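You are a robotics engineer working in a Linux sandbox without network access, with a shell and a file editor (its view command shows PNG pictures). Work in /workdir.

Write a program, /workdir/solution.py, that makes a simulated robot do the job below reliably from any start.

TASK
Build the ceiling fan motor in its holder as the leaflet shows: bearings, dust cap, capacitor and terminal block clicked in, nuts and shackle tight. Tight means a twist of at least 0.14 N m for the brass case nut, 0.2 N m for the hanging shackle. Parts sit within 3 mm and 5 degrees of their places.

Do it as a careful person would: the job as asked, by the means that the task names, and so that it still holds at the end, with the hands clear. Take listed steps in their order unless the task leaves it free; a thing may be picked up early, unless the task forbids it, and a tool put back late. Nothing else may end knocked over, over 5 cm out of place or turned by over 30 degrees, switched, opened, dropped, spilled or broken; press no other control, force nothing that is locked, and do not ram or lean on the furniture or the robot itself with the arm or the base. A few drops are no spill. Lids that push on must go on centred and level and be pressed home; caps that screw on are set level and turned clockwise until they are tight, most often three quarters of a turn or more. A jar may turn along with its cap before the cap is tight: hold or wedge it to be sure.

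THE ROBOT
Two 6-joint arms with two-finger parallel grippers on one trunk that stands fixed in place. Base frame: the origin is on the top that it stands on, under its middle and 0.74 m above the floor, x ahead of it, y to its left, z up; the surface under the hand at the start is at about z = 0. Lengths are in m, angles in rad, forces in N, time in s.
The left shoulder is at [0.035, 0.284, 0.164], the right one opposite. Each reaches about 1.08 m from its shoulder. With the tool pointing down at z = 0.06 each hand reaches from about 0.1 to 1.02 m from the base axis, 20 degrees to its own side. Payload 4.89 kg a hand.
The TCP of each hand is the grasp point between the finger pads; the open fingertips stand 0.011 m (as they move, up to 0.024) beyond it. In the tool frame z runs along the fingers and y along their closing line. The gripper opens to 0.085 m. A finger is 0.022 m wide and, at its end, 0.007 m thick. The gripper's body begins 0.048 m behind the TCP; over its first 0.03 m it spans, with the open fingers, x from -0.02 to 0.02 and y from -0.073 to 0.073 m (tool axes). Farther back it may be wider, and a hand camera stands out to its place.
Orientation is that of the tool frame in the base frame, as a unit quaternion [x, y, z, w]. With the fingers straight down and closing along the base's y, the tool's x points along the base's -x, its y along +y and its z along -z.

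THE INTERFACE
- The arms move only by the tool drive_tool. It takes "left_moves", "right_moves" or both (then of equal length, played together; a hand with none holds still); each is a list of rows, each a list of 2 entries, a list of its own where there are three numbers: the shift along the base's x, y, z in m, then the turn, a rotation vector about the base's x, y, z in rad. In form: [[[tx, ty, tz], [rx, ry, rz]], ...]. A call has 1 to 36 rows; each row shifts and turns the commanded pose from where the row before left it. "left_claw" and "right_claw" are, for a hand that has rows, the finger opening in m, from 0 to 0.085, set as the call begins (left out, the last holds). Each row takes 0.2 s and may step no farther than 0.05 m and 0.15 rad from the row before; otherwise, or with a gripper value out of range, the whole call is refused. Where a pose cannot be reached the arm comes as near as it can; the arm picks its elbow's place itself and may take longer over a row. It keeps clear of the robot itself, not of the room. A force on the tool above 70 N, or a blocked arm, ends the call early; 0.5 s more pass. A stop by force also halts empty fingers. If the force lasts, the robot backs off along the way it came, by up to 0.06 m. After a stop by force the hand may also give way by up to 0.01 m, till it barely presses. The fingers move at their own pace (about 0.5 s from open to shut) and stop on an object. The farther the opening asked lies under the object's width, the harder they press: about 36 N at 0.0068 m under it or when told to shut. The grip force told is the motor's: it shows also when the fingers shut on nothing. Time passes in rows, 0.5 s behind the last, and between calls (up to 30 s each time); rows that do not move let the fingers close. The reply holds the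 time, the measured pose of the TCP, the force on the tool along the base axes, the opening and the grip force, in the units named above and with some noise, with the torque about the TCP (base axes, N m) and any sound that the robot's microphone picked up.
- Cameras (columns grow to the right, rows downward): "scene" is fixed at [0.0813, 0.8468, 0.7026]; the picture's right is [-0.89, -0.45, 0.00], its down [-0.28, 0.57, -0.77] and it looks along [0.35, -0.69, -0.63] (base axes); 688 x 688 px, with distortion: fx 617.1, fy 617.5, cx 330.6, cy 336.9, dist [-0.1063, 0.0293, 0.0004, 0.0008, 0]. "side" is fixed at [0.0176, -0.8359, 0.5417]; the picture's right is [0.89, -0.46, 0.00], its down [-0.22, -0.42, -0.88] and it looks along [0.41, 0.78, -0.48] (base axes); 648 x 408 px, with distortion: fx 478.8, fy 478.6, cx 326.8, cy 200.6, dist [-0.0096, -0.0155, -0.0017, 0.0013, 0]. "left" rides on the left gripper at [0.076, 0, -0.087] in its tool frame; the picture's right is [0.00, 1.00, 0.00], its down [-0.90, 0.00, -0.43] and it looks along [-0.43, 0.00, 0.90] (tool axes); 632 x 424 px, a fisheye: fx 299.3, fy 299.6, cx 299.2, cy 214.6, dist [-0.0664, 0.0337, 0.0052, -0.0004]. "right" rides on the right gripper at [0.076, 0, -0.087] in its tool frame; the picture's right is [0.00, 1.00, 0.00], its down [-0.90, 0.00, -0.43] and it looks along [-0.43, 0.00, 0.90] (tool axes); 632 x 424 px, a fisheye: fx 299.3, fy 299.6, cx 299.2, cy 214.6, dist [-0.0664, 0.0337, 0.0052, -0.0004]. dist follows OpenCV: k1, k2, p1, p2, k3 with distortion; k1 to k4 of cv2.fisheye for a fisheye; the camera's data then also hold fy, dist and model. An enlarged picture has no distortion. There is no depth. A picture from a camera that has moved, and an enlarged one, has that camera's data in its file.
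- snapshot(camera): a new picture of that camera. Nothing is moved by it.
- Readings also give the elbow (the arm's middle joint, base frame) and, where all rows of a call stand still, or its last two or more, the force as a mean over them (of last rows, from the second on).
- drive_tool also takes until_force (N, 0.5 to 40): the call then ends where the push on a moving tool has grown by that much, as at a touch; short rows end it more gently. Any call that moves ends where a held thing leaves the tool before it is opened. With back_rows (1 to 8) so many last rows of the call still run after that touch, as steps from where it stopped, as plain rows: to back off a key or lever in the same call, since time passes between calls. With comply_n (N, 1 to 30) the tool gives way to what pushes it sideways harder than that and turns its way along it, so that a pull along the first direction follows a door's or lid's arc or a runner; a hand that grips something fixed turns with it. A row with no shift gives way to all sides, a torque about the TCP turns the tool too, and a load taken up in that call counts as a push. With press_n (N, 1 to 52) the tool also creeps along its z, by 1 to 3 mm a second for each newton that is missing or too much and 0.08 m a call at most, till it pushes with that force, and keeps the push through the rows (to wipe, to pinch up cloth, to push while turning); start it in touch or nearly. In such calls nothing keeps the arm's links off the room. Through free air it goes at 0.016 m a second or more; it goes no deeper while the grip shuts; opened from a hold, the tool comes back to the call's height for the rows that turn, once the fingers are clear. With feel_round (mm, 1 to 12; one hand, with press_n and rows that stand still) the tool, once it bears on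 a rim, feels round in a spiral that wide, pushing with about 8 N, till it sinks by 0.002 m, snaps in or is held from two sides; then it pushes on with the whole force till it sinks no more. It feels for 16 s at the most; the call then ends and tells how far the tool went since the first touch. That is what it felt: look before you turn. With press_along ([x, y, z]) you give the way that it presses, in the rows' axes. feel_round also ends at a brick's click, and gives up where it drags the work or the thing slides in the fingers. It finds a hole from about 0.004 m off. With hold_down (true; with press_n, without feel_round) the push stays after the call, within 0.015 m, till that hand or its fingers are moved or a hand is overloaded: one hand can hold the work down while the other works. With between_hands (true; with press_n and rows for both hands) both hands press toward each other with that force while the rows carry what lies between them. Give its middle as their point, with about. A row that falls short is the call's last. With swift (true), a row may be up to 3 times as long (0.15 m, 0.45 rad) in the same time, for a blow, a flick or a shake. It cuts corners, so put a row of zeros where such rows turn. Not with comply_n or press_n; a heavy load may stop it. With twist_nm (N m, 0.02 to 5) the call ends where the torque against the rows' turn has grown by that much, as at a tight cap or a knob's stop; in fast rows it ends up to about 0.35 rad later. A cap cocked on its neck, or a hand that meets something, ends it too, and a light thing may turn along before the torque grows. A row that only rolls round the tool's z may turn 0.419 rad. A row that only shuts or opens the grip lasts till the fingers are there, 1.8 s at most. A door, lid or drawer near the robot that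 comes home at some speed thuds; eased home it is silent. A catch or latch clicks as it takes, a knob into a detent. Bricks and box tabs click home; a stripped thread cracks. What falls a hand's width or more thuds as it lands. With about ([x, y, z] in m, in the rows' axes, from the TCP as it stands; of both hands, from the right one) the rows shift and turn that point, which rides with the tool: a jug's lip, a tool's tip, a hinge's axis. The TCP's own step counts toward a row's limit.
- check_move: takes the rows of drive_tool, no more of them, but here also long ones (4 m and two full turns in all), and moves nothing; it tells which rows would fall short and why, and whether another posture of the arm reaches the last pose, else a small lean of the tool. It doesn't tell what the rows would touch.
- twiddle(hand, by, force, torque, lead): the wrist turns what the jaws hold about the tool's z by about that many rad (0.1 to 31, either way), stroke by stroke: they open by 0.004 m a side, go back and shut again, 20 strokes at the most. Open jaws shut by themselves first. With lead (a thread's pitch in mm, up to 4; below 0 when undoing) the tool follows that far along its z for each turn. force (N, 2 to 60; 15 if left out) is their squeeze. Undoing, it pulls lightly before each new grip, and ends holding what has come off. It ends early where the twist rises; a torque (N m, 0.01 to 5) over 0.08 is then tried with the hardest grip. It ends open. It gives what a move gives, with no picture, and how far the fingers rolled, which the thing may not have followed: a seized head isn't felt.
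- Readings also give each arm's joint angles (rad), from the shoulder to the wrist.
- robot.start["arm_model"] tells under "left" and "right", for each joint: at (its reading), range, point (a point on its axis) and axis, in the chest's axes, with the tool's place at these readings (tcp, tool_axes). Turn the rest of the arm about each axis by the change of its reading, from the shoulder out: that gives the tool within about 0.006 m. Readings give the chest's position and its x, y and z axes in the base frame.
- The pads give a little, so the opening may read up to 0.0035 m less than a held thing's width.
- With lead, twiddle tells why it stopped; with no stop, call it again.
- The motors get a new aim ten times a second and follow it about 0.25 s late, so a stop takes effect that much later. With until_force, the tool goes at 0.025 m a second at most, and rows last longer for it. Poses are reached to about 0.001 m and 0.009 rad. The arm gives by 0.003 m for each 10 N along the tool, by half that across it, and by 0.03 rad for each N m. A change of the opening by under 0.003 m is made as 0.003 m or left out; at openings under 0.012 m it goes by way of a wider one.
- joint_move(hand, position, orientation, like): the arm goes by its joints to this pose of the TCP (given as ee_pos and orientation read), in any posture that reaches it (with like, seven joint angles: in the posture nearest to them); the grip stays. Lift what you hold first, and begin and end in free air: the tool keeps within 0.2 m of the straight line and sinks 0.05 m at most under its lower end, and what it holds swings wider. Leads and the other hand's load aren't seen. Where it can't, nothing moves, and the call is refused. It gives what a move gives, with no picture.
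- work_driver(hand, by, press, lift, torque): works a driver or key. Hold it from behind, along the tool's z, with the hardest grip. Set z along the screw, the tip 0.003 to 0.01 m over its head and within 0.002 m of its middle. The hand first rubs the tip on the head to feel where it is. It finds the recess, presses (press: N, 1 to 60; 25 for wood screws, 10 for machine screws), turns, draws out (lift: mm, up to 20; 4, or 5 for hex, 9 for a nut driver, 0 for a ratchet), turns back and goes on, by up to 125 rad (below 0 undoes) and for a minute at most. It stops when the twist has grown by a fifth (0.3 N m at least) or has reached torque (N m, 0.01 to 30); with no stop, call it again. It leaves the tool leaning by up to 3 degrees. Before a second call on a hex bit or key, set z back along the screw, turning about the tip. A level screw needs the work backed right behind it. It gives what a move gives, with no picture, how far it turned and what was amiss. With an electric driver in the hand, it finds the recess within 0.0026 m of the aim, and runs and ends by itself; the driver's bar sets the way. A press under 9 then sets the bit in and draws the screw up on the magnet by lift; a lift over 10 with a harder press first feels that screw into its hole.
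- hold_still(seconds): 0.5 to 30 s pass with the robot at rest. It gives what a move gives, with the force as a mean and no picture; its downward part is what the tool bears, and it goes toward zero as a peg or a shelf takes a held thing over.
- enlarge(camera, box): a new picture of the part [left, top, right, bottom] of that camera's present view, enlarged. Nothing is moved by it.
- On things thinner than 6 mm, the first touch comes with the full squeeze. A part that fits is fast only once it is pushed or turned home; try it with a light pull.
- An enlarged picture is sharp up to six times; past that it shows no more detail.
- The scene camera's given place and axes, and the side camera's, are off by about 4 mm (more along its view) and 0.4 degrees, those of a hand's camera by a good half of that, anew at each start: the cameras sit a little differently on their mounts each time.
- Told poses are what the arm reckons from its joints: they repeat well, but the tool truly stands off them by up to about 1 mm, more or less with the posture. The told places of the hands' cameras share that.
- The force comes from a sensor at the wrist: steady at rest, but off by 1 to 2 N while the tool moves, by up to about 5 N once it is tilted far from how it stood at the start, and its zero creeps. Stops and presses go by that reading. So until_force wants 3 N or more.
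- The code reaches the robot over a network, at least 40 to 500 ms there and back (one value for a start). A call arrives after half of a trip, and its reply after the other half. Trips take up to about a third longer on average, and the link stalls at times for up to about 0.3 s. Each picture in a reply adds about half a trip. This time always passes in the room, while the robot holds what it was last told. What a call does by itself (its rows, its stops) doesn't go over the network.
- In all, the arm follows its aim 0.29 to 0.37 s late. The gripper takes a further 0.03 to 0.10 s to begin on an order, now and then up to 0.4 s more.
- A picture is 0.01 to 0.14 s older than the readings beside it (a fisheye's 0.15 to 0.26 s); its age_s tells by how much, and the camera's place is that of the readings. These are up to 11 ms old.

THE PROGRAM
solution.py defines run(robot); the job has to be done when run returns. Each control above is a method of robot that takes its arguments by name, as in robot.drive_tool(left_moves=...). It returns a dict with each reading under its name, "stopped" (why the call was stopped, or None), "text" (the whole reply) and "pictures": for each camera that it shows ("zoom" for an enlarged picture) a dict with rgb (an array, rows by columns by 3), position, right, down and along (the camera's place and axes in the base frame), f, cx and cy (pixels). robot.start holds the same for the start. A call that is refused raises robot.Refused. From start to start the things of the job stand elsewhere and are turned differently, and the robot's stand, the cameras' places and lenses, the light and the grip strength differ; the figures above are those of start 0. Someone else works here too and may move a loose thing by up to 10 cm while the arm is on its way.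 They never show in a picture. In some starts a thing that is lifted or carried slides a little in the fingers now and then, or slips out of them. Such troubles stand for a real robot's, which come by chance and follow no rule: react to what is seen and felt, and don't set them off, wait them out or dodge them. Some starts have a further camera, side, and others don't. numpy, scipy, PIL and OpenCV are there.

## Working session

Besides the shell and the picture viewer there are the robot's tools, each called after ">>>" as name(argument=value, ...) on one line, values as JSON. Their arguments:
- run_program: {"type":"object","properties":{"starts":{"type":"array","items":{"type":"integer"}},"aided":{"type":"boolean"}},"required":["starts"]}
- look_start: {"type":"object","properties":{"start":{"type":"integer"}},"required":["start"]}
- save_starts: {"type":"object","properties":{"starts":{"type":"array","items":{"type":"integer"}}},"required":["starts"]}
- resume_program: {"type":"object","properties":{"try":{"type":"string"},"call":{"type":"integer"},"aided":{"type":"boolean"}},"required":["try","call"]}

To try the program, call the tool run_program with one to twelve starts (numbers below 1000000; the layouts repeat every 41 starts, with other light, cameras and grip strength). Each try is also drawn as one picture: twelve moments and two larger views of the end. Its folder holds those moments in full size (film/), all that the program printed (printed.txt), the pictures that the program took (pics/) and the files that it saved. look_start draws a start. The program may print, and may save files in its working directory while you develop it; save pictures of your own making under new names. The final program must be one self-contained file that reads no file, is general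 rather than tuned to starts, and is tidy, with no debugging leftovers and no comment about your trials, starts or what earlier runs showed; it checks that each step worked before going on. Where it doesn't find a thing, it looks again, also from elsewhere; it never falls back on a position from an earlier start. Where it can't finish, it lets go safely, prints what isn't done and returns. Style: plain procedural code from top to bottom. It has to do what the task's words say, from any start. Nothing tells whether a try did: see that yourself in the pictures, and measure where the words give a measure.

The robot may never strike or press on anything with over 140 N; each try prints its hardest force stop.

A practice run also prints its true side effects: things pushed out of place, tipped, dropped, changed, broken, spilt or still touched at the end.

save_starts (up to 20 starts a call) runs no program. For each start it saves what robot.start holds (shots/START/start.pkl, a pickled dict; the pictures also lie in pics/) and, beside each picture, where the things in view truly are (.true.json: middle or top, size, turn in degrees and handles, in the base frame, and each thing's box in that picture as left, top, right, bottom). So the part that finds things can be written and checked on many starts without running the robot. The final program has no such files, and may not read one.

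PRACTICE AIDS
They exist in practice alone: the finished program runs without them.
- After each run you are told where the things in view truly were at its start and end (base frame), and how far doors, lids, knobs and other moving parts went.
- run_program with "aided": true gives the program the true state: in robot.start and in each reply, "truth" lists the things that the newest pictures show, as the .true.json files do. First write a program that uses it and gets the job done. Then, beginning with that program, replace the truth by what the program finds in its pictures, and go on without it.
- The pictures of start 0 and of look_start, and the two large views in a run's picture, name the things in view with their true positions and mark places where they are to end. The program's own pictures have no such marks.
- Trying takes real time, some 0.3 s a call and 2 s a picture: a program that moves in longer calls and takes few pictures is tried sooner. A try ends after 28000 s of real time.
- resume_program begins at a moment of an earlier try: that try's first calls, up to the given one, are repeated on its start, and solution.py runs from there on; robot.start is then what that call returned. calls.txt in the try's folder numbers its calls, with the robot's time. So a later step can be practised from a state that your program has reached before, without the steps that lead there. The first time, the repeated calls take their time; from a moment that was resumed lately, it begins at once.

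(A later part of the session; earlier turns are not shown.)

```bash
cd /workdir && cat src/60_grip.py src/70_handle.py
```

```text
# ---------------------------------------------------------------- choosing a grip

# Of each part, in mm: half its width at the grip, the stretch of its height that the pads may touch and how low they
# may reach as it is fitted. Then in degrees the least, the best and the greatest lean of the hand for fitting it.
GRIPS = {'red bearing': (16, 0, 10, 5, (-30, 10, 50)),
         'rotor ring': (6.2, 3, 17, 9, (-30, 0, 30)),
         'stator': (4.9, 116, 148, 100, (-50, 0, 50)),
         'spacer': (10.7, 0, 14, 3, (-60, 40, 60)),
         'cover': (22, 25, 36.5, 26.5, (30, 40, 60)),
         'washer': (8, 0, 2, -4.5, (-20, 0, 30)),
         'nut': (9.9, 16, 28, 14, (0, 0, 0)),
         'blue bearing': (17.5, 0, 11, 5, (20, 40, 60)),
         'dust cap': (25, 0, 11, 1.5, (20, 40, 60)),
         'carrier plate': (9.4, 11, 27.8, 11.5, (0, 30, 60)),
         'terminal block': (15, 0, 11.5, 6, (-40, 0, 40)),
         'capacitor': (12.6, 18, 38, 18, (-50, 0, 50)),
         'sleeve': (9.4, 8, 27, 8, (0, 30, 60)),
         'canopy': (14.8, 56, 68, 57.5, (0, 30, 50)),
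         'shackle': (16.2, 32, 53, 28, (0, 0, 0))}
FINGER_ROOM = 0.004
STEEPEST = np.radians(62)


def stations(kind, T):
    """Where the part can be gripped: a frame whose y is the closing line, the width, and the length along z to touch."""
    half, low, high = np.array(GRIPS[kind][:3]) * MM
    middle, found = (low + high) / 2 * UP, []
    for yaw in range(0, 360, 90 if kind in ('terminal block', 'shackle') else 15):
        R = rot(np.radians(yaw) * UP)
        width = {'terminal block': 0.0154, 'shackle': 0.0266}.get(kind, 2 * half) if yaw % 180 else 2 * half
        for out in (0.0537, -0.0537) if kind == 'rotor ring' else (0,):
            found.append((frame(middle + out * R[:, 1], R), width, high - low))
    if abs(T[2, 2]) < 0.5 and kind in ('nut', 'spacer', 'sleeve', 'capacitor', 'shackle'):
        length, up = W['shapes'][kind]['height'], unit(T[2, :3] * [1, 1, 0])
        found += [(frame(length / 2 * UP, np.c_[cross(way, up), way, up]), length, 0.01) for way in (UP, -UP)]
    return found


def seat_pads(S, width, length, lean, floors, aside):
    """The tool's pose on the part that gives the pads the best touch at a station, and the length of that touch.

    floors: planes (normal, height) in the part's frame that the pads stay above. aside: where on the pads it lies."""
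    R, tip = S[:3, :3] @ downward(0, lean), finger_reach(width)
    x, z = (grid.ravel() * MM for grid in np.meshgrid([aside / MM] if aside else np.arange(-12, 12.1), np.arange(-15, 40, 0.5)))
    corners = box_corners(hand_boxes(width + 2 * FINGER_ROOM, width)[:2]).reshape(-1, 3)
    along = np.linspace(-0.5, 0.5, 25) * length
    across, depth = x[:, None] + along * np.sin(lean), tip - z[:, None] + along * np.cos(lean)
    touching = (abs(across) < 0.0095) * (depth > 0.0025) * (depth < 0.0355)
    for normal, height in floors:
        n = normal @ R
        touching *= ((corners @ n).min() - x * n[0] - z * n[2] + normal @ S[:3, 3] > height - 1e-5)[:, None]
    firm = length * np.mean(touching * np.minimum(1, 0.3 + depth / 0.008), 1)
    i = np.argmax((firm - 0.2 * abs(x) + 0.02 * z + 1) * (firm > 0))
    return frame(S[:3, 3] - R @ (x[i], 0, z[i]), R), length * touching[i].mean()


def neighbours(thing, gap):
    """The loose parts within this gap of the thing, the nearest first."""
    tree = cKDTree(cloud_of(thing))
    gaps = [(tree.query(cloud_of(other))[0].min(), other) for other in W['things'] if other.get('loose') and other is not thing]
    return [other for distance, other in sorted(gaps, key=lambda item: item[0]) if distance < gap]


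def crowd_round(thing):
    """The parts near the thing that could be moved aside."""
    return [other for other in neighbours(thing, 0.05) if other['kind'] != 'washer']


def corner_grips(washer):
    """Grips on a washer that lies flat on something: the pads' lower corners come down on that and pinch it at its widest.

    The hand leans far, unless it lacks the room and nothing can be moved aside."""
    T, grips = frame(middle_of(washer) - 0.001 * UP), []
    for yaw, lean in product(np.radians(range(0, 360, 15)), (55, 45) if crowd_round(washer) else (55, 45, 35, 20)):
        R, corner = downward(yaw, np.radians(lean)), (lean - 15) / 30 * MM * level(yaw) + 0.0015 * UP
        grips.append(dict(cost=6 - lean / 10 + 10 * abs(washer['T'][:3, 2] @ R[:, 1]), T=T, width=0.016, lean=lean, corner=True,
                          G=frame(corner - R @ (-0.011, 0, finger_reach(0.016)), R)))
    return grips


def grips_on(thing, fitting, thorough):
    """Grips on the part as it lies, each with a cost. With fitting, only those with which it can be fitted.

    With thorough, also those that take it with the pads' edges or high up."""
    kind, grips = thing['kind'], []
    floor, (least, best, most) = GRIPS[kind][3] * MM, GRIPS[kind][4]
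    ground = max(0.001, cloud_of(thing)[:, 2].min() + (floor if kind == 'washer' else 0.0015))
    rises, asides = ((0, 0.005, 0.0115), (0, -0.005, 0.005, -0.008, 0.008)) if thorough else ((0, 0.005), (0,))
    if kind == 'washer':
        rises, asides = (0, 0.0055), (-0.004,) if fitting else (0, -0.004, 0.004, -0.007, 0.007)
        grips += corner_grips(thing) if not fitting and abs(thing['T'][2, 2]) > 0.93 else []
    flipped = turned(thing['T'], thing['T'][:3, 0] * np.pi, middle_of(thing))
    for T in (thing['T'], flipped) if kind in REVERSIBLE else (thing['T'],):
        seats = {}
        for S, width, length in stations(kind, T):
            slope, lengthwise = abs(T[2, :3] @ S[:3, 1]), S[2, 2] < 0.9
            for lean in range(least, most + 1, 10) if fitting else range(-170, 181, 10):
                steep = np.pi - tilt_of(T[:3, :3] @ S[:3, :3] @ downward(0, np.radians(lean)))
                if steep > STEEPEST or slope > 0.6 or (fitting and (lengthwise or (kind == 'shackle' and width > 0.03))):
                    continue
                for rise, aside in product(rises, asides):
                    floors = [(T[2, :3], ground + rise - T[2, 3])]
                    floors += [(UP, floor if fitting else min(floor, 0.0015))] * (abs(lean) < 62 and not lengthwise)
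                    key = (lean, rise, aside, width, *np.round(T[2, :3] @ S[:3, :3], 2))
                    if key not in seats:
                        G, touch = seat_pads(S, width, length, np.radians(lean), floors, aside)
                        seats[key] = inverse(S) @ G, touch
                    G, touch = seats[key]
                    if touch > min(0.002, 0.4 * length) and not (grips and np.allclose(grips[-1]['G'], S @ G)):
                        cost = 0.3 * steep ** 2 + 2 * slope + 20 * rise + 30 * abs(aside) + 0.004 / (touch + 0.002)
                        grips.append(dict(cost=cost + 0.01 * abs(lean - best) * fitting, T=T, S=S, G=S @ G, width=width, lean=lean))
    return grips


def boxes_for(grip):
    return hand_boxes(grip['width'] + 2 * FINGER_ROOM, grip['width'])


def hover_height(thing, T, width):
    """How far the hand has to rise from its grip for the fingertips to be well above the part."""
    tips = moved(T, box_corners(hand_boxes(width)[:2]))[..., 2].min()
    return max(cloud_of(thing)[:, 2].max() - tips + 0.012, 0.03)


def crowding(room):
    """The cost of having so little room."""
    return np.inf if room < 0.0007 else 0.0015 / room


def hand_cost(T, boxes, around):
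    """The cost, for its lack of room, of the hand's coming straight down to this pose."""
    cost = 0
    for z in (0, 0.012, 0.03):
        if cost < np.inf:
            cost = max(cost, crowding(room_at(shifted(T, z * UP), boxes, around, most=0.01)))
    return cost


def arm_cost(hand, T, boxes, around, rise):
    """The cost, for its lack of room, of the arm's taking this pose and rising from it."""
    room = 0.012
    for z in (0, rise, rise / 2):
        q = joints_for(hand, shifted(T, z * UP))
        room = min(room, arm_room(hand, shifted(T, z * UP), boxes, around) or 0)
        if room < 0.002:
            return np.inf
        room = min(room, 0.05 * min(*(q - JOINT_LOW), *(JOINT_HIGH - q)))
    return np.inf if room < 0.002 else 0.004 / room - 0.004 / 0.012


def best_goal(hand, grip, goals, around):
    """Of the (cost, pose) goals for the part the one that suits this grip best: (cost, pose of the tool)."""
    boxes, options, best = boxes_for(grip), [], (np.inf, None)
    for cost, goal in goals:
        T = goal @ grip['G']
        q = joints_for(hand, T)
        if q is not None:
            options.append((cost + 0.1 * abs(q[5]) + 0.1 * abs(q[4] - np.pi / 2), T))
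    for cost, T in sorted(options, key=lambda option: option[0]):
        if cost + crowding(0.008) < best[0]:
            cost += hand_cost(T, boxes, around)
            cost += arm_cost(hand, T, boxes, around, 0.09) if cost < best[0] else 0
            if cost < best[0]:
                best = (cost, T)
    return best


def misses_like(T):
    """How often a grip with about this pose of the tool has gone wrong."""
    return sum(norm((T - M)[:3, 3]) < 0.02 and T[:3, 2] @ M[:3, 2] > 0.9 and abs(T[:3, 1] @ M[:3, 1]) > 0.85 for M in W['misses'])


def plan_grip(thing, goals_for, fitting, thorough=False):
    """The best hand and grip to take the part from where it lies to one of its goals; None if there is none."""
    arounds = {(hand, park): scene(hand, [thing], park) for hand in HANDS for park in range(len(PARKS))}
    own, costs = np.float32(thinned(form_of(thing)['cloud'], 1500).T), hand_costs(middle_of(thing))
    options = [(grip['cost'] + missed + costs[hand] + 0.3 * (W['parked'][OTHER[hand]] != park), hand, park, grip)
               for grip in grips_on(thing, fitting, thorough) for missed in [misses_like(grip['T'] @ grip['G'])]
               for hand, park in arounds]
    ends, best = {}, dict(cost=np.inf)
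    for cost, hand, park, grip in sorted(options, key=lambda option: option[0]):
        G, T, boxes, around = grip['G'], grip['T'] @ grip['G'], boxes_for(grip), arounds[hand, park]
        key = (hand, park, *np.round(np.r_[inverse(G)[:3, 3] * 10, G[2, :3], G[0, :3] * (thing['kind'] in KEYED)], 3))
        if cost + grip.get('crowding', 0.15) + ends.get(key, (0.3,))[0] >= best['cost']:
            continue
        if 'crowding' not in grip:
            nearly_shut = hand_boxes(grip['width'] + 2 * FINGER_ROOM, grip['width'] + 0.003)
            grip['crowding'] = hand_cost(T, boxes, around) if hand_gap(G, nearly_shut, own, 0.002) > 0.0005 else np.inf
        cost += grip['crowding']
        cost += arm_cost(hand, T, boxes, around, hover_height(thing, T, grip['width'])) if cost < best['cost'] else 0
        if cost < best['cost']:
            if key not in ends:
                ends[key] = best_goal(hand, grip, goals_for(hand, grip, around), around)
            if cost + ends[key][0] < best['cost']:
                best = dict(grip, hand=hand, park=park, goal=ends[key][1] @ inverse(G), cost=cost + ends[key][0])
    return best if 'hand' in best else None


def free_spots(thing):
    """For each hand the places on the bench with the most room for setting the part down."""
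    tree, spots = cKDTree(scene('right', [thing])['points'][:2].T), {}
    grid = np.array([(x, y, 0) for x in np.arange(0.2, 0.63, 0.015) for y in np.arange(-0.5, 0.45, 0.015)])
    grid = grid[[within_reach('part', spot + (0.06, 0, 0)) and within_reach('part', spot - (0, 0.05, 0))
                 and spot[0] < W['wall'] - 0.09 and all(norm(spot - bad) > 0.06 for bad in W['awkward']) for spot in grid]]
    room, edge = tree.query(grid[:, :2])[0] - form_of(thing)['size'], W['case']['T'][1, 3] + BENCH_SIDES[0]
    for hand in HANDS:
        reach = norm((grid * MIRROR[hand] - SHOULDER)[:, :2])
        cost = (0.015 / np.clip(room, 1e-4, 0.06) + 5 * np.maximum(0, abs(reach - 0.48) - 0.12) + 0.5 * norm(grid - middle_of(thing))
                + 3 * np.maximum(0, (grid * MIRROR[hand])[:, 1] - 0.1) + 6 * np.maximum(0, edge + 0.16 - grid[:, 1]))
        spots[hand] = []
        for i in np.argsort(cost):
            if len(spots[hand]) < 3 and room[i] > 0.012 and all(norm(grid[i] - spot) > 0.06 for _, spot in spots[hand]):
                spots[hand].append((cost[i], grid[i]))
    return spots


def plan_perch(washer):
    """A plan to set a washer at a free place on the tray's rail, where the pads can reach below it."""
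    goals = [(0, frame(spot, rot(np.radians(yaw) * UP))) for spot in W['perches'] for yaw in range(0, 360, 15)
             if all(norm(middle_of(other) - spot) > (0.003 if other is washer else 0.02) for other in known('washer'))]
    return plan_grip(washer, lambda *_: goals, False)


def plan_move(thing):
    """A plan to set the part down at a free place: upright, or else on its side so that it can be stood up next."""
    kind, spots, boxes = thing['kind'], free_spots(thing), hand_boxes(0.04)
    places = {}
    for hand in HANDS:
        around = scene(hand, [thing], 0)
        places[hand] = [(cost, spot, R) for cost, spot in spots[hand] for R in rest_axes(UPRIGHT, 360, 30)]
        for cost, spot, R in list(places[hand]) if len(KINDS[kind][3]) > 1 else ():
            T = frame(spot + R @ (0.025, 0, 0.025), R @ downward(0, -0.6))
            if hand_cost(T, boxes, around) + arm_cost(hand, T, boxes, around, 0.05) < 0.4 and norm(spot - middle_of(thing)) > 0.02:
                places[hand] += [(cost + 3, spot, R @ rot(ON_SIDE) @ rot(turn * UP)) for turn in (0, np.pi)]

    def goals_for(hand, grip, around):
        S = grip['S'][:3, :3]
        roll = rot(-heading(S[:, 0] if S[2, 2] > 0.9 else S[:, 2]) * UP)
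        return [(cost, resting(kind, R @ roll, spot)) for cost, spot, R in places[hand]
                if (R @ roll @ grip['G'][:3, :3])[2, 2] < -np.cos(STEEPEST) and abs(R[2] @ roll @ S[:, 1]) < 0.1]

    return plan_grip(thing, goals_for, False) or plan_grip(thing, goals_for, False, True)


# ---------------------------------------------------------------- picking up and setting down

def lower(hand, T, force=5, step=0.002):
    """Lowers the tool to the pose, or till it meets something. Tells how far above the pose it has ended."""
    glide(hand, T, step, until_force=force)
    return tool(hand)[2, 3] - T[2, 3]


def rise(hand, height, **options):
    return glide(hand, shifted(W['aim'][hand], height * UP), 0.012, **options)


def set_fingers(hand, width):
    drive(hand, [], claw=width, wait=4)


def shut_on(hand, kind, plan):
    """Grips a part: a washer gently, lest it flips, and the rubber sleeve so lightly that it stays round."""
    width = plan['width']
    if kind == 'sleeve':
        for squeeze in (0.0012, 0.0016, 0.002):
            set_fingers(hand, width + FINGER_ROOM)
            set_fingers(hand, width - squeeze)
            log('sleeve', mm(squeeze), mm(opening(hand)), grip_force(hand))
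            if grip_force(hand) > 1.8:
                break
    else:
        for claw in (0.012,) if 'corner' in plan else (0.0175, 0.0135) if kind == 'washer' else (0,):
            set_fingers(hand, claw)


def gripping(hand, kind, width, give):
    """Tells whether the fingers stand on a part of this width, or of up to give less."""
    return -give < opening(hand) - width < 0.0028 and (grip_force(hand) > 4 or kind == 'sleeve')


def holding(hand):
    """Makes sure that the part is still between the fingers."""
    thing = W['held'][hand]
    if thing['slipped'] or not gripping(hand, thing['kind'], thing['width'], 0.0025):
        raise Missing(f"the {thing['kind']} has left the fingers")


def look_again(hand, thing):
    """Makes sure, from just above it, that the part still lies as it was measured."""
    form = form_of(thing)
    pics = [screened(photo(hand, middle_of(thing), form['size'] + 0.01), thing)]
    here, best = (fit(form, T, pics, (1, 1, 0.2, 0.3, 0.3, 2), reaches=(1, 0.7, 0.5, 0.35))
                  for T in (thing['T'], search(form, [thing['T']], pics, 0.008, 0.5 * MM)[0][1]))
    scores = [match(form, T, pics, alone=False) for T in (here, best)]
    log('hover', thing['kind'], pics[0].get('name'), np.round(scores, 2), 'here', mm(here[:3, 3] - thing['T'][:3, 3]), deg(rotvec(here[:3, :3] @ thing['T'][:3, :3].T)), 'best', mm(best[:3, 3] - thing['T'][:3, 3]))
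    T = best if scores[1] > scores[0] + 0.12 else here
    if max(scores) < 0.3 or apart(T, thing['T'])[0] > 0.0035:
        raise Missing(f"the {thing['kind']} has been moved")
    thing['T'] = T


def pick_up(thing, plan):
    hand, wide = plan['hand'], plan['width'] + 2 * FINGER_ROOM
    thing['T'] = plan['T']
    height = hover_height(thing, thing['T'] @ plan['G'], plan['width'])
    make_way(hand, plan['park'])
    travel(hand, shifted(thing['T'] @ plan['G'], height * UP), claw=wide, wait=2)
    look_again(hand, thing)
    grasp = thing['T'] @ plan['G']
    heights = [height, *np.arange(height - 0.002, 0.01, -0.004), 0.008, 0.006, 0.004, 0.002, 0]
    if drive(hand, [shifted(grasp, z * UP) for z in heights], until_force=6) and apart(tool(hand), grasp)[0] > 0.002:
        rise(hand, height)
        raise Missing(f"the fingers met something at the {thing['kind']}")
    settle(hand, grasp)
    if 'corner' in plan:
        down = lower(hand, shifted(grasp, -0.005 * UP), 3.5, 0.0007) - 0.005
        grasp, plan['G'] = shifted(grasp, down * UP), shifted(plan['G'], down * UP)
        log('corner', plan['lean'], 'down', mm(down))
    off = moved(inverse(tool(hand)), grasp[:3, 3])
    shut_on(hand, thing['kind'], plan)
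    log('gripped', mm(off), 'width', mm(opening(hand)), mm(plan['width']), W['reading'][hand + '_grasp_force'], force_on(hand))
    if not gripping(hand, thing['kind'], plan['width'], 0.007):
        set_fingers(hand, wide)
        rise(hand, height)
        raise Missing(f"the fingers missed the {thing['kind']}")
    taken = shifted(inverse(plan['G']), 0.5 * off * (1, 0, 1))
    thing.update(taken=taken, grip=taken, width=opening(hand), wide=wide, slipped=False)
    W['held'][hand] = thing
    rise(hand, 0.045, wait=1)
    holding(hand)


def look_in_hand(hand):
    """Measures how the part sits in the fingers. Tells whether it has slid or turned in them since it was taken."""
    thing = W['held'][hand]
    holding(hand)
    form, T, closing = form_of(thing), tool(hand) @ thing['taken'], tool(hand)[:3, 1]
    middle = moved(T, form['middle'])
    pic = photo(hand, middle, form['size'] + 0.012)
    ray = unit(middle - pic['eye'])
    axes = np.c_[unit(cross(closing, ray)), closing, unit(ray - closing * (ray @ closing))]
    large, reaches = form['size'] > 0.04, (1.5, 1, 0.7, 0.5, 0.35, 0.25)

    def merit(S):
        return evidence(form, S, pic) * (1 - 0.5 * apart(S, T)[1])

    F = fit(form, T, [pic], (1, 2, 0.3 if large else 0.03, 0.3, 0.5 if large else 0.1, 0.3), axes, reaches)
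    poses = [shifted(turned(T, angle * closing, middle), -drop * UP)
             for angle in np.radians(np.arange(-30, 31, 3)) for drop in (-0.003, 0, 0.003, 0.006, 0.01)]
    slid = max((fit(form, S, [pic], (2, 2, 1 if large else 0.2, 1, 3, 1), axes, reaches)
                for _, S in search(form, poses, [pic], 0.003, 0.5 * MM)[:8]), key=merit)
    log('in hand', pic['name'], round(match(form, T, [pic]), 2), *[(round(match(form, S, [pic]), 2), round(merit(S)), mm((moved(S, form['middle']) - middle) @ tool(hand)[:3, :3]), deg(rotvec(S[:3, :3] @ T[:3, :3].T) @ tool(hand)[:3, :3])) for S in (F, slid)])
    if match(form, slid, [pic]) > match(form, F, [pic]) + 0.1 and merit(slid) > max(0., 1.2 * merit(F)):
        F = slid
    if thing['kind'] == 'sleeve' and match(form, F, [pic]) < 0.45:
        thing['slipped'] = True
        holding(hand)
    thing['grip'] = inverse(tool(hand)) @ (turned_to_marks('holes', F, [pic], 5) if thing['kind'] == 'cover' else F)
    return F is slid or match(form, F, [pic]) < 0.25


def carrying(hand, T):
    """The pose of the tool that puts the part it holds at this pose."""
    return T @ inverse(W['held'][hand]['grip'])


def let_go(hand):
    """Opens the fingers and notes where the part is."""
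    thing = W['held'].pop(hand)
    thing['T'] = tool(hand) @ thing['grip']
    set_fingers(hand, thing['wide'])
    return thing


def within_room(hand, goals):
    """Of the (cost, pose) goals for the held part the best that the hand has room for; None if there is none."""
    thing = W['held'][hand]
    T = best_goal(hand, dict(G=inverse(thing['grip']), width=thing['width']), goals, scene(hand))[1]
    return None if T is None else T @ thing['grip']


def landing(hand, T):
    """The pose T for setting the held part down or, if the hand has no room there, one turned from it or at a free place.

    None if there is no such pose."""
    thing = W['held'][hand]
    middle, shifts = moved(T, form_of(thing)['middle']), [(0, np.zeros(3))]
    if thing['kind'] not in ('washer', 'stator'):
        foot = np.r_[middle[:2], moved(T, form_of(thing)['cloud'])[:, 2].min()]
        shifts += [(2 + cost, spot - foot) for cost, spot in free_spots(thing)[hand]]
    return within_room(hand, [(cost + 4 * abs(yaw), shifted(turned(T, yaw * UP, middle), shift))
                              for cost, shift in shifts for yaw in np.arange(-3, 3.1, 0.5)])


def set_down(hand, T):
    """Sets the held part down at the pose T, or near it if it has slid in the fingers."""
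    thing = W['held'][hand]
    travel(hand, carrying(hand, shifted(T, 0.03 * UP)))
    slid = look_in_hand(hand)
    if slid:
        place = landing(hand, T)
        T, thing['grip'] = (T, thing['taken']) if place is None else (place, thing['grip'])
        travel(hand, carrying(hand, shifted(T, 0.03 * UP)))
    if lower(hand, carrying(hand, shifted(T, (0.014 if slid else 0.006) * UP)), 5, 0.003) > 0.002:
        W['things'].append(dict(kind='lump', T=frame(moved(T, form_of(thing)['middle']) * (1, 1, 0))))
        raise Trouble('something lies in the way')
    lower(hand, carrying(hand, shifted(T, -0.004 * UP)), 3.5, 0.001)
    log('set down', mm(tool(hand)[2, 3] - carrying(hand, T)[2, 3]))
    let_go(hand)
    thing.update(T=T, sure=False)
    rise(hand, hover_height(thing, tool(hand), thing['wide']))


def way_out(thing):
    """The short way over the bench that takes the part into the most open room."""
    cloud, points = thinned(cloud_of(thing), 150), scene('right', [thing])['points'].T
    tree = cKDTree(points[points[:, 2] > cloud[:, 2].min() + 0.001])

    def room(way):
        stages = [cloud + share * way for share in (0.1, 0.3, 0.6, 1)]
        return sum(np.sqrt(max(0, min(tree.query(stage)[0].min(), W['wall'] - stage[:, 0].max()))) for stage in stages)

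    return max((0.035 * level(angle) for angle in np.radians(range(0, 360, 15))), key=room)


def drag_out(thing):
    """Drags a low part that cannot be gripped into the open, with the shut fingers on its top. Tells whether there was a way to."""
    cloud, boxes, way, options = cloud_of(thing), hand_boxes(0.), way_out(thing), []
    crest = cloud[cloud[:, 2] > cloud[:, 2].max() - 0.0005]
    top = crest[np.argmin(norm(crest - crest.mean(0) - 0.15 * way))]
    leans = [np.zeros(3)] + [lean * level(side * np.pi / 2) for lean in (0.35, 0.7, 0.95) for side in range(4)]
    for hand, cost in hand_costs(top).items():
        around = scene(hand, [thing], 1)
        for yaw, lean in product(np.radians(range(0, 360, 30)), leans):
            R = downward(yaw) @ rot(lean)
            tips = box_corners(boxes[:2]).reshape(-1, 3) @ R.T
            T = frame(top - tips[tips[:, 2] < tips[:, 2].min() + 0.001].mean(0), R)
            room = sum(hand_cost(P, boxes, around) + arm_cost(hand, P, boxes, around, 0.03) for P in (T, shifted(T, way)))
            options.append((cost + 2 * norm(lean) + room, hand, T))
    cost, hand, T = min(options, key=lambda option: option[0])
    log('drag', thing['kind'], round(cost, 2), hand, deg(np.pi - tilt_of(T)), mm(top), mm(way))
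    if cost == np.inf or top[2] > 0.035:
        return False
    make_way(hand, 1)
    travel(hand, shifted(T, 0.03 * UP), claw=0.)
    if lower(hand, shifted(T, -0.003 * UP), 3.5, 0.001) < 0.006:
        drive(hand, straight(W['aim'][hand], shifted(W['aim'][hand], way), 0.002), press_n=4, press_along=[0, 0, -1])
        thing['T'] = shifted(thing['T'], way)
    rise(hand, 0.03)
    return True
```

```bash
cd /workdir && cat src/50_look.py src/90_job.py
```

```text
# ---------------------------------------------------------------- looking round

SEARCH_ORDER = [['cover'], ['canopy'], ['stator'], ['rotor ring'], ['carrier plate'],
                ['blue bearing', 'red bearing', 'dust cap'], ['washer'],
                ['capacitor', 'shackle', 'terminal block', 'sleeve', 'spacer', 'nut']]
KEYED = ('cover', 'carrier plate', 'terminal block', 'shackle')
PIECE_OF = {'shaft': ('stator',), 'stud': ('case',), 'stud in washer': ('case', 'washer')}
BRASS = ('nut', 'spacer')
REVERSIBLE = ('red bearing', 'blue bearing', 'spacer', 'sleeve', 'washer')


def begin(robot):
    W.clear()
    W.update(robot=robot, reading=robot.start, shapes=build_shapes(), things=[], held={}, bench={}, aim={}, lens={},
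             pictured={}, misread={}, mount={}, offset={}, parked={}, last_seen=np.zeros(3), heard=False, upset=False,
             misses=[], awkward=[], perches=[], layers={}, taken=0, surroundings=np.array([[2., 0, 0]]), wall=0.64)
    for hand in HANDS:
        W['misread'][hand], W['mount'][hand], W['offset'][hand], W['parked'][hand] = [], np.eye(4), np.zeros(3), None
        W['lens'][hand] = (robot.start if hand in robot.start['pictures'] else call('snapshot', camera=hand))['pictures'][hand]
        note_camera(hand, W['lens'][hand])


def measure_bench(hand, pics):
    tone = np.vstack([tones(pic['rgb'][::4, ::4]).reshape(-1, 3) for pic in pics])
    W['bench'][hand] = np.median(tone[(tone[:, 1] > 0.1) & (tone[:, 2] > 0.1)], 0)
    W['layers'].clear()


def from_above(hand, x, y):
    """A wide picture of the bench round this place, in a list that is empty if the hand cannot get there."""
    leans = (0.35, 0.55, 0.15) if x < 0.33 else (0., 0.2, 0.4)
    poses = [view_pose(downward(np.pi + yaw, lean), np.array([x - 0.07 * (lean == 0), y, z]), 0, 0)
             for z in (0.41, 0.37) for yaw in (0, 0.5, -0.5) for lean in leans]
    return [photo(hand, (x, y, 0), 0.2)] if first_free(hand, poses) else []


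def spot_case(hand):
    """Finds the case roughly."""
    for x, y in ((0.36, -0.03), (0.42, -0.2), (0.42, 0.15)):
        for pic in from_above(hand, x, y):
            measure_bench(hand, [pic])
            W.pop('case', None)
            for thing in find(['case'], [pic], []):
                if thing['score'] > 0.45:
                    return dict(thing, T=frame(thing['T'][:3, 3] * (1, 1, 0), rot(heading(thing['T'][:3, 0]) * UP)))
    raise Trouble('the case is nowhere to be seen')


def find_holder():
    """Finds the case in its holder, and measures on it the cameras' mounts and how the two arms' readings differ."""
    cases = {}
    for hand in HANDS:
        if W['aim'][hand][0, 3] > 0.5:
            glide(hand, shifted(W['aim'][hand], (0.5 - W['aim'][hand][0, 3], 0, 0.02)), 0.03)
    for hand in HANDS:
        make_way(hand, 1)
        W['case'] = spot_case(hand)
        W['surroundings'], W['wall'] = surroundings(), W['case']['T'][0, 3] + WALL
        middle, pics = W['case']['T'][:3, 3] + 0.03 * UP, []
        for height, yaw in ((0.21, 0), (0.1, 0), (0.1, 2.2), (0.1, -2.2), (0.21, -1.6), (0.21, 1.6)):
            if first_free(hand, [frame(middle + height * UP + aside * MIRROR[hand], downward(np.pi + yaw * share))
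                                 for aside in np.outer((0, 0.04), (1, -1, 0)) for share in (1, 0.8, 0.6, 0.4)]):
                pics.append(photo(hand, middle, 0.092))
        if len(pics) < 4:
            raise Trouble(f'the {hand} hand cannot get round the case')
        cases[hand] = measure_mount(hand, pics)
    middle = np.mean([T[:3, 3] for T in cases.values()], 0) * [1, 1, 0]
    for hand in HANDS:
        W['offset'][hand] = W['offset'][hand] + middle - cases[hand][:3, 3]
        W['aim'][hand] = shifted(W['aim'][hand], middle - cases[hand][:3, 3])
    W['case']['T'] = frame(middle, rot(np.mean([heading(T[:3, 0]) for T in cases.values()]) * UP))
    W['things'] = [W['case'], dict(kind='holder', T=W['case']['T'])]
    W['surroundings'], W['wall'] = surroundings(), middle[0] + WALL


def survey_places():
    """Each hand's places for pictures from above that together show the whole bench."""
    x, y, _ = W['case']['T'][:3, 3]
    return [(hand, ahead, y + columns[i]) for hand, columns in (('left', (0.05, 0.3)), ('right', (-0.17, -0.4)))
            for ahead, i in ((0.22, 0), (x + 0.15, 0), (x + 0.2, 1), (0.27, 1))]


def survey_pictures():
    pics = []
    for hand in HANDS[::-1]:
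        make_way(hand, 1)
        taken = [pic for place in survey_places() if place[0] == hand for pic in from_above(*place)]
        measure_bench(hand, taken)
        pics += taken
    return pics


def note_stand(stator):
    """Notes the wooden stand that a stator hides beneath it."""
    W['things'] = [thing for thing in W['things'] if thing['kind'] != 'stand']
    W['things'].append(dict(kind='stand', T=frame(stator['T'][:3, 3] * (1, 1, 0))))


def add_found(wanted, pics):
    """Looks for the wanted kinds in the pictures and notes them as loose parts."""
    for group in SEARCH_ORDER:
        if group == ['washer'] and not known('tray'):
            washers = find(['washer'] * 2, pics, W['things'])
            W['things'] += find(['tray'], pics, W['things'] + washers) + find(['stand'], pics, W['things'])
            if known('stator') and not known('stand'):
                note_stand(known('stator')[0])
        W['things'] += [dict(thing, loose=True) for thing in find([kind for kind in wanted if kind in group], pics, W['things'])]


def known(kind):
    return [thing for thing in W['things'] if thing['kind'] == kind]


def forget(thing):
    W['things'] = [other for other in W['things'] if other is not thing]


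def screened(pic, thing):
    """The picture, with the other things that hide some of this one noted as its screens."""
    points, screens = thinned(cloud_of(thing), 60), pic['screens'][:1]
    for other in W['things']:
        near = norm(middle_of(other) - middle_of(thing)) < form_of(other)['size'] + form_of(thing)['size'] + 0.06
        if near and other is not thing and other['kind'] not in PIECE_OF.get(thing['kind'], ()):
            faces = moved(other['T'], form_of(other)['faces'])
            if hidden(pic['eye'], points + 0.001 * UP, faces).mean() > 0.03:
                screens = screens + [faces]
    return dict(pic, screens=screens)


def unobstructed(eye, thing):
    """The share of the thing that no other thing hides from there."""
    points, share = thinned(cloud_of(thing), 30) + 0.002 * UP, 1.
    line = np.linspace(middle_of(thing), eye, 12)
    for other in W['things']:
        if other is not thing and norm(line - middle_of(other)).min() < form_of(other)['size'] + form_of(thing)['size']:
            share -= hidden(moved(inverse(other['T']), eye), moved(inverse(other['T']), points), form_of(other)['faces']).mean()
    return share


def hand_costs(point):
    """How far it goes against the grain to use each hand at this point."""
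    return {hand: 3 * max(0., point[1] * MIRROR[hand][1] + 0.03) + 0.15 * (W['parked'][hand] is not None) for hand in HANDS}


def close_ups(thing, size):
    """Two pictures of the thing from near by, from directions that differ."""
    point, boxes, costs = middle_of(thing), hand_boxes(0.085), hand_costs(middle_of(thing))
    options = []
    for side, park, yaw in product(HANDS, range(len(PARKS)), np.arange(12) * np.pi / 6):
        away = abs(rotvec(downward(yaw) @ tool(side)[:3, :3].T)[2])
        away += 8 * abs(thing['T'][:3, 2] @ level(yaw + np.pi / 2)) ** 2 * (thing['kind'] == 'capacitor')
        cost = costs[side] + 0.3 * (W['parked'][OTHER[side]] != park) + 0.1 * away
        for lean, far in product((0, 0.3, 0.55, 0.8), (0, 0.07, 0.14)):
            slants = (lean * 0.6 - 0.08, lean * 0.3 + 0.5)
            options += [(cost + lean + 12 * far + extra, side, park, yaw, lean, far, np.add(slants, shift))
                        for extra, shift in ((0, (0, 0)), (0.7, (0.3, 0.2)), (0.7, (0, -0.2)))]
    arounds = {(side, park): scene(side, park=park) for side in HANDS for park in range(len(PARKS))}
    best = (np.inf,)
    for cost, side, park, yaw, lean, far, slants in sorted(options, key=lambda option: option[0]):
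        if cost > best[0]:
            break
        poses = [view_pose(downward(yaw, lean), point, 0.185 + 0.8 * size + far, slant) for slant in slants]
        around = arounds[side, park]
        if all(arm_room(side, T, boxes, around) is not None and room_at(T, boxes, around) > 0.02 for T in poses):
            cost += 2 * sum(1 - unobstructed(moved(T, CAMERA_AT), thing) for T in poses)
            best = min(best, (cost, side, park, poses), key=lambda item: item[0])
    if best[0] == np.inf:
        raise Trouble(f"no view of the {thing['kind']}")
    _, side, park, poses = best
    make_way(side, park)
    pics = []
    for T in poses:
        travel(side, T, claw=0.085)
        pics.append(photo(side, point, size))
    return pics


def leaning_axes(kind):
    """All ways a part may lie or lean, some 15 degrees apart."""
    tips = [np.zeros(3)] + [level(a * 2 * np.pi / n) * angle for angle, n in ((0.27, 6), (0.55, 12), (0.8, 12)) for a in range(n)]
    kept, round_part = [], kind not in ('shackle', 'terminal block', 'carrier plate')
    ways = KINDS[kind][3] + [(ON_SIDE, 360, 0)] * (kind == 'canopy')
    for i, tip in enumerate(tips if round_part else tips[:7]):
        for way, period, _ in ways if round_part or i == 0 else ways[:1]:
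            for R in rest_axes(way, period):
                R = rot(tip) @ R
                nearest = max((abs(R[:, 2] @ K[:, 2]) if kind in REVERSIBLE else R[:, 2] @ K[:, 2] for K in kept), default=0)
                if not round_part or nearest < 0.975:
                    kept.append(R)
    return kept


def best_pose(kind, axes, middle, pics, reach, tries):
    """The best match in the pictures of a part with one of these axes, round the middle: (score, pose)."""
    form = W['shapes']['mirroring washer' if kind == 'washer' else kind]
    poses = [frame(middle - R @ form['middle'], R) for R in axes]
    best, coarse = (-1, None), 2.5 if form['size'] > 0.04 and len(axes) > 3 else 1
    for _, T in search(form, poses, pics, reach, 0.8 * coarse * MM, np.arange(-14, 15, 2) * MM)[:tries]:
        for scale in sorted({coarse, 1}, reverse=True):
            T = search(form, [T], pics, 2 * scale * MM, 0.5 * scale * MM, np.arange(-3, 4) * scale * MM)[0][1]
            T = fit(form, T, pics, (2, 2, 2, 6, 6, 6), reaches=scale * np.array([1.5, 1, 0.7, 0.5, 0.35, 0.25]))
        best = max(best, (match(form, T, pics), T), key=lambda item: item[0])
    return best


def strays(kind, pics):
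    """Matches for a part that leans or lies on top of things, at places where the pictures agree that its paint gathers."""
    spread, (x, y, _) = KINDS[kind][1] * MM, on_level(pics[0], np.array(pics[0]['rgb'].shape[:2]) / 2, 0)
    grid = np.moveaxis(np.mgrid[x - 0.24:x + 0.24:0.003, y - 0.26:y + 0.26:0.003, 0.008:0.14:0.018], 0, -1)
    cue = np.sort([map_coordinates(paint_cue(kind, pic, open_view(pic, [], False))[0], (project(pic, grid).T[::-1] - 1.5) / 4,
                                   order=1).T for pic in pics], 0)[:2].mean(0)
    small, span = W['shapes'][kind]['size'] < 0.04, int(spread / 0.002) + 3
    peaks = (cue == maximum_filter(cue, (span, span, 5 if small else 1))) & (cue > 0.02)
    spots, axes, found = grid[peaks][np.argsort(-cue[peaks])], leaning_axes(kind), []
    for spot in [spot for spot in spots if within_reach(kind, spot, 0.15)][:24 if small else 8]:
        views = [pic for pic in pics if in_view(pic, spot, 20)]
        if len(views) > 1:
            score, T = best_pose(kind, axes, spot, views, 0.004 + spread, 3)
            found.append(dict(kind=kind, T=T, score=score))
    return found


def lay_flat(thing, pics):
    """Puts a part that was measured as lying nearly flat on something exactly so."""
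    form, T = form_of(thing), thing['T']
    ups = [rot(way)[2] * sign for way, _, _ in KINDS[thing['kind']][3] for sign in (1, -1)]
    if thing['kind'] not in KEYED and len(ups) > 2:
        ups.append(unit(T[2, :3] * (1, 1, 0)))
    up = max(ups, key=lambda up: up @ T[2, :3])
    if up @ T[2, :3] > np.cos(0.07):
        T = turned(T, swing(T[:3, :3] @ up, UP), middle_of(thing))
        low = (form['cloud'] @ up).min() + T[2, 3]
        others = [other for other in W['things'] if other is not thing]
        drop = min((z - low for z in supports(middle_of(thing), others)), key=abs)
        T = shifted(T, drop * UP * (abs(drop) < 0.0025))
        thing['T'] = fit(form, T, pics, (1, 1, 0.02, 0.02, 0.02, 2), reaches=(0.7, 0.5, 0.35, 0.25))


def turned_to_marks(marks, T, pics, span):
    """The pose turned about its own axis, by up to span degrees, to where the pictures show its holes or studs."""
    form = W['shapes'][marks]
    poses = [T @ frame(R=rot(angle * UP)) for angle in np.radians(np.arange(-span, span + 0.1, 0.5))]
    T = max(poses, key=lambda T: sum(match_map(form, T, pic, shrink_for(pic, T, 0.7 * MM), 0)[0, 0] for pic in pics))
    return fit(form, T, pics, (0.01, 0.01, 0.01, 0.01, 0.01, 1), T[:3, :3], reaches=(0.7, 0.5, 0.35))


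def red_end_first(T, pics):
    """The capacitor's pose, or that pose end for end, whichever has its red end where the pictures show it."""
    form = W['shapes']['capacitor']

    def merit(T):
        redness = 0
        for pic in pics:
            uv, paint, area = painted(form, T, pic, 2000)
            red = paint == list(PAINTS).index('copper')
            if red.any():
                redness += slide_sum(layer(pic, 1, 'copper'), uv[red], area[red, None], 1, 0)[0, 0] - 0.5 * area[red].sum()
        return match(form, T, pics) + redness / (20 * MM) ** 2

    return max((T, fit(form, T @ frame(38 * MM * UP, rot(ON_HEAD)), pics, (1, 1, 1, 2, 2, 2))), key=merit)


def sort_brass(thing, found):
    """Nuts and the spacer look alike from afar. Puts right what is noted of the others, now that this one is found."""
    others = [other for other in W['things'] if other.get('loose') and other['kind'] in BRASS and other is not thing]
    twins = [other for other in others if norm(middle_of(other) - middle_of(found)) < 0.008]
    doubles = [other for other in others if other['kind'] == found['kind'] != thing['kind'] and not other.get('sure')]
    for twin in twins:
        forget(twin)
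    if doubles and not twins:
        min(doubles, key=lambda other: other['score'])['kind'] = thing['kind']


def inspect(thing):
    """Measures a loose part's pose, and its kind, from near by. Tells whether it was there."""
    kind, middle, small = thing['kind'], middle_of(thing), form_of(thing)['size'] < 0.04
    pics = close_ups(thing, form_of(thing)['size'] + 0.016)
    pics = [screened(pic, thing) if small else pic for pic in pics]
    axes = [rot([0, 0, yaw]) @ thing['T'][:3, :3] for yaw in (0, -0.15, 0.15)]
    score, T = best_pose(kind, axes, middle, pics, 0.01, 2)
    if score < (0.72 if small else 0.6):
        for other in BRASS if kind in BRASS and not fitted('spacer') else (kind,):
            rival = best_pose(other, leaning_axes(other), middle, pics, 0.012, 6)
            if rival[0] > score + 0.02:
                (score, T), kind = rival, other
    if kind == 'dust cap':
        turned_over = best_pose(kind, [T[:3, :3] @ rot(ON_HEAD)], middle, pics, 0.01, 2)
        score, T = max((score, T), turned_over, key=lambda item: item[0] - 0.12 * item[1][2, 2])
    found = dict(kind=kind, T=red_end_first(T, pics) if kind == 'capacitor' else T, score=score, sure=True)
    foreign = past_tape(middle_of(found)) > 0.015
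    if score < (0.65 if foreign else 0.55 if kind == 'washer' else 0.42) or cloud_of(found)[:, 2].min() < -0.005:
        return False
    if kind in BRASS:
        sort_brass(thing, found)
    if foreign:
        W['surroundings'] = W['surroundings'][norm((W['surroundings'] - middle_of(found))[:, :2]) > 0.09]
    thing.update(found)
    lay_flat(thing, pics)
    if kind == 'cover':
        thing['T'] = turned_to_marks('holes', thing['T'], pics, 60)
    if kind == 'stator' and ON_STAND / 2 < thing['T'][2, 3] < 2 * ON_STAND and tilt_of(thing['T']) < 0.1:
        note_stand(thing)
    for tray in known('tray') if kind == 'washer' else ():
        across, _, height = moved(inverse(tray['T']), middle_of(thing)) / MM - (RAIL, 0, 0)
        if abs(across) < 8 and 18 < height < 24:
            tray['T'] = tray['T'] @ frame((across * MM, 0, 0))
            W['perches'].append(middle_of(thing) - 0.001 * UP)
    return True


def place_over(spot):
    """The hand and the place for a picture from above that shows the spot."""
    return min(HANDS, key=hand_costs(spot).get), max(spot[0], 0.22), spot[1]


def look_near(thing, spot):
    """Forgets where a part was that has dropped or been moved, and looks for it round the spot."""
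    forget(thing)
    W['last_seen'], (hand, x, y) = spot, place_over(spot)
    make_way(hand, 1)
    pics = from_above(hand, x, y)
    for found in find([thing['kind']], pics, W['things']) if pics else ():
        log('found near', found['kind'], round(found['score'], 2), mm(middle_of(found)))
        W['things'] += [dict(found, loose=True, chosen=1)] * (found['score'] > 0.5)


def confirmed(thing, kind):
    """Inspects a part, and looks for it if it is not there. Tells whether it is there and of this kind."""
    if not inspect(thing):
        look_near(thing, middle_of(thing))
        return False
    return thing['kind'] == kind


def accounted_for(thing):
    """Tells whether another small part is known to be where this one seems to be."""
    return any(other is not thing and norm(middle_of(other) - middle_of(thing)) < 0.35 * form_of(other)['size'] < 0.014
               for other in W['things'])


def sightings(kind):
    """Matches for a part from all over the bench, from where it was last seen outwards. The doubtful ones come last."""
    near, doubtful = W['last_seen'], []
    places = sorted(survey_places(), key=lambda place: norm(near[:2] - place[1:]))
    for hand, x, y in [place_over(near)] + places:
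        make_way(hand, 1)
        pics = [pic for ahead, aside in ((0, 0), (0.07, 0.06), (0.07, -0.06)) for pic in from_above(hand, x + ahead, y + aside)]
        for thing in sorted(find([kind], pics, W['things']) + strays(kind, pics) if pics else [], key=lambda thing: -thing['score']):
            if thing['score'] > 0.5 and not accounted_for(thing):
                yield thing
            elif thing['score'] > 0.3 and not accounted_for(thing):
                doubtful.append(thing)
    yield from sorted(doubtful, key=lambda thing: -thing['score'])[:12]


def locate(kind):
    """A loose part of this kind, measured from near by. If none is where it was, the bench is searched again."""
    for thing in known('spacer') if kind == 'nut' else ():
        thing['kind'] = 'nut' if thing['loose'] else 'spacer'
    for _ in range(4):
        loose = [thing for thing in known(kind) if thing.get('loose')]
        if loose:
            thing = max(loose, key=lambda thing: thing['score'] + (thing['T'][2, 2] > 0.95) + thing.get('chosen', 0))
            if confirmed(thing, kind):
                return thing
    tried = []
    for thing in sightings(kind):
        if all(norm(middle_of(thing) - spot) > 0.008 for spot in tried):
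            log('found again', kind, round(thing['score'], 2), mm(middle_of(thing)), deg(tilt_of(thing['T'])))
            tried.append(middle_of(thing))
            thing['loose'] = True
            W['things'].append(thing)
            if not inspect(thing) or accounted_for(thing):
                forget(thing)
            elif thing['kind'] == kind:
                return thing
    raise Lost(f'the {kind} cannot be found')


# ---------------------------------------------------------------- the job

PARTS = ['red bearing', 'rotor ring', 'stator', 'spacer', 'cover', 'washer', 'washer', 'washer', 'nut', 'nut', 'nut',
         'blue bearing', 'dust cap', 'carrier plate', 'terminal block', 'capacitor', 'sleeve', 'canopy', 'shackle']


def pocket_in_reach(plate, side, arounds):
    """Tells whether an arm can lean in to the pocket on this side of the carrier plate, with the plate at this pose."""
    out = side * plate[:3, 0]
    poses = [frame(plate[:3, 3] + 0.03 * UP + 0.036 * out, downward(heading(-lean * out), lean)) for lean in (0.6, -0.6)]
    return any(arm_cost(hand, T, hand_boxes(0.04), arounds[hand], 0.09) < 0.3 for hand, T in product(HANDS, poses))


def plan_fit(thing, target):
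    """A plan to take the part from where it lies straight onto its target; None if there is none."""
    kind = thing['kind']
    goals = [(0, seat(kind, target, FITS[kind][4], yaw)) for yaw in yaws_for(kind)]
    if kind == 'washer':
        goals += [(1, seat(kind, target, FITS[kind][3] - 0.2, yaw)) for yaw in np.radians(range(0, 360, 5))]
    if kind == 'carrier plate':
        arounds = {hand: scene(hand, [thing], 0) for hand in HANDS}
        goals = [(sum(3 * (not pocket_in_reach(goal, side, arounds)) for side in (1, -1)), goal) for _, goal in goals]

    def goals_for(hand, grip, around):
        if kind in THREADS:
            return [(3 / (0.1 + sum(window(hand, goal @ grip['G'], grip['width'], around))), goal) for _, goal in goals[::2]]
        return goals

    return plan_grip(thing, goals_for, True)


def burdens(thing):
    """The loose parts that lie or lean on the thing."""
    tree, top = cKDTree(cloud_of(thing)[:, :2]), middle_of(thing)[2]
    return [other for other in neighbours(thing, 0.006) if cloud_of(other)[:, 2].min() > top - 0.004
            and tree.query(middle_of(other)[:2])[0] < 0.012
            or 0.2 < abs(other['T'][2, 2]) < 0.98 and cloud_of(other)[:, 2].max() > cloud_of(thing)[:, 2].max()]


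def move_away(thing):
    """Sets a part down where it is free. Tells whether there was a way to."""
    plan = plan_perch(thing) if thing['kind'] == 'washer' else plan_move(thing)
    if plan:
        log('move', thing['kind'], [plan[k] for k in ('hand', 'park', 'lean')], round(plan['cost'], 2), mm(plan['goal'][:3, 3]))
        W['misses'].append(plan['T'] @ plan['G'])
        pick_up(thing, plan)
        set_down(plan['hand'], plan['goal'])
        W['misses'].pop()
    return plan is not None


def free_up(thing):
    """Moves a part that cannot be fitted as it lies, or else what crowds it. Tells whether there was a way to."""
    perched = thing['kind'] == 'washer' and any(norm(middle_of(thing) - spot) < 0.003 for spot in W['perches'])
    if tilt_of(thing['T']) < 0.1:
        W['awkward'].append(middle_of(thing))
    return (not perched and move_away(thing)
            or any(confirmed(other, other['kind']) and move_away(other) for other in crowd_round(thing))
            or (move_away(thing) if perched else drag_out(thing)))


def bring(kind):
    """Puts the next part of this kind in its place, after clearing it and standing it up if need be. Gives the part."""
    for _ in range(6):
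        thing, target = locate(kind), target_for(kind)
        thing['chosen'] = 2
        log('located', kind, DEV['n'] - 1, round(thing['score'], 2), mm(middle_of(thing)), deg(tilt_of(thing['T'])))
        if any(confirmed(other, other['kind']) and any(other is burden for burden in burdens(thing)) and move_away(other)
               for other in neighbours(thing, 0.006)):
            continue
        plan = plan_fit(thing, target)
        if plan:
            break
        if not free_up(thing):
            thing['chosen'] = -2
            raise Trouble(f'the fingers have no room at the {kind}')
    else:
        raise Trouble(f'the {kind} cannot be stood up')
    hand, yaw = plan['hand'], heading((inverse(target['T']) @ plan['goal'])[:3, 0])
    log('plan', [plan[k] for k in ('hand', 'park', 'lean')], round(plan['cost'], 2), deg(yaw))
    W['misses'].append(plan['T'] @ plan['G'])
    make_way(hand, plan['park'])
    take_aim(hand, seat(kind, target, FITS[kind][1], yaw) @ plan['G'], target)
    pick_up(thing, plan)
    W['heard'] = False
    thing.update(home=seat(kind, target, FITS[kind][5], yaw), hold=seat(kind, target, FITS[kind][4], yaw) @ plan['G'],
                 plan=plan, fast=kind not in (*THREADS, *CLICKS), returns=0)
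    insert(hand, kind, target, yaw)
    W['misses'].pop()
    checkpoint(kind.split()[0] + '_in')
    return thing


def come_back(thing):
    """Takes the open hand back to where it let go of the part."""
    hand, T = thing['plan']['hand'], thing['hold']
    thing['returns'] += 1
    make_way(hand, thing['plan']['park'])
    travel(hand, lookouts(hand, T)[1], claw=thing['wide'])
    if thing['kind'] == 'nut' and lower(hand, T, 6) > 0.002:
        raise Trouble('the fingers met something at the nut')


def fit_part(kind):
    """Fits the next part of this kind. If one is in its place already from an attempt before, goes on with that."""
    thing = next((thing for thing in known(kind) if thing.get('loose') and 'home' in thing), None)
    state = 'gone'
    if thing:
        thing['T'] = thing['home']
        state = verdict(thing, close_ups(thing, form_of(thing)['size'] + 0.012))
        log('second look', state)
    if state != 'home' or not thing['fast']:
        if state != 'gone' and (kind in THREADS or kind in CLICKS and (state == 'home' or thing['returns'] < 2)):
            come_back(thing)
        else:
            if thing:
                del thing['home']
            thing = bring(kind)
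        make_fast(thing['plan']['hand'], thing)
        if step_back(thing['plan']['hand'], thing) != 'home':
            raise Trouble(f'the {kind} does not sit in its place')
    thing['loose'] = False
    print(f'The {kind} is fitted' + (f", tight at {thing['twist']:.2f} N m." if kind in THREADS else '.'))


def back_off(hand):
    """Lifts the hand, with what it holds, straight up till it is clear of things. Tells whether it was held back."""
    boxes, around, held = hand_boxes(opening(hand)), scene(hand), W['held'].get(hand)
    W['aim'][hand], load = tool(hand), load_of(hand)
    for height in np.arange(0, 0.2, 0.01):
        T = shifted(W['aim'][hand], height * UP)
        if room_at(T, boxes, around, load) > 0.015 or arm_room(hand, T, boxes, around) is None:
            break
    heavy = held and held['kind'] in ('rotor ring', 'stator')
    return bool(height and (rise(hand, 0.003) or glide(hand, T, 0.004, until_force=25 if heavy else 10)))


def put_back(hand):
    """Sets what the hand holds down where it came from, or else lets it go on whatever is below."""
    thing = W['held'][hand]
    try:
        thing['grip'] = thing['taken']
        place = landing(hand, thing['T'])
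        set_down(hand, thing['T'] if place is None else place)
    except Missing:
        raise
    except Trouble:
        lower(hand, shifted(tool(hand), -0.25 * UP), 5, 0.004)
        let_go(hand)
        back_off(hand)


def recover():
    """After a step that went wrong: frees the hands, puts back what they still hold and looks for what they dropped."""
    for hand in HANDS:
        thing = W['held'].get(hand)
        try:
            if thing:
                holding(hand)
            if back_off(hand) and thing:
                holding(hand)
                let_go(hand)
                back_off(hand)
            elif thing:
                thing.pop('home', None)
                put_back(hand)
        except Missing:
            spot = (tool(hand) @ W['held'].pop(hand)['grip'])[:3, 3]
            set_fingers(hand, thing['wide'])
            back_off(hand)
            if 'home' not in thing or norm((spot - thing['home'][:3, 3])[:2]) > 0.02:
                look_near(thing, spot)


def persist(tries, step, *arguments):
    """Does a step, and does it anew if it goes wrong, or if its pictures give nothing to reckon with."""
    for _ in range(tries):
        try:
            if W['upset']:
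                recover()
                checkpoint('recovered')
            W['upset'] = False
            return step(*arguments)
        except (Trouble, ValueError, IndexError) as trouble:
            reason, W['upset'] = str(trouble), True
            print(f'A step went wrong: {reason}.')
            log('TROUBLE', trouble, '' if isinstance(trouble, Trouble) else 'BUG ' + traceback.format_exc())
    raise Lost(reason)


def survey():
    find_holder()
    add_found(PARTS, survey_pictures())


def survey_again():
    """Finds all loose parts anew."""
    pics = survey_pictures()
    W['things'] = [thing for thing in W['things'] if not thing.get('loose') or 'home' in thing]
    add_found([kind for index, kind in enumerate(PARTS) if len(known(kind)) <= PARTS[:index].count(kind)], pics)


def unfitted():
    return [kind for index, kind in enumerate(PARTS) if len(fitted(kind)) <= PARTS[:index].count(kind)]


def withdraw():
    for hand in HANDS:
        make_way(hand, 0)


def run(robot):
    begin(robot)
    try:
        persist(3, survey)
        for kind in PARTS:
            try:
                persist(4, fit_part, kind)
            except Lost:
                persist(2, survey_again)
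                persist(4, fit_part, kind)
    except Lost as reason:
        print(f"Stopped, because {reason}. Not fitted: {', '.join(unfitted())}.")
    else:
        print('The motor is built.')
    try:
        persist(3, withdraw)
    except Lost as reason:
        print(f'The hands are not parked, because {reason}.')
```

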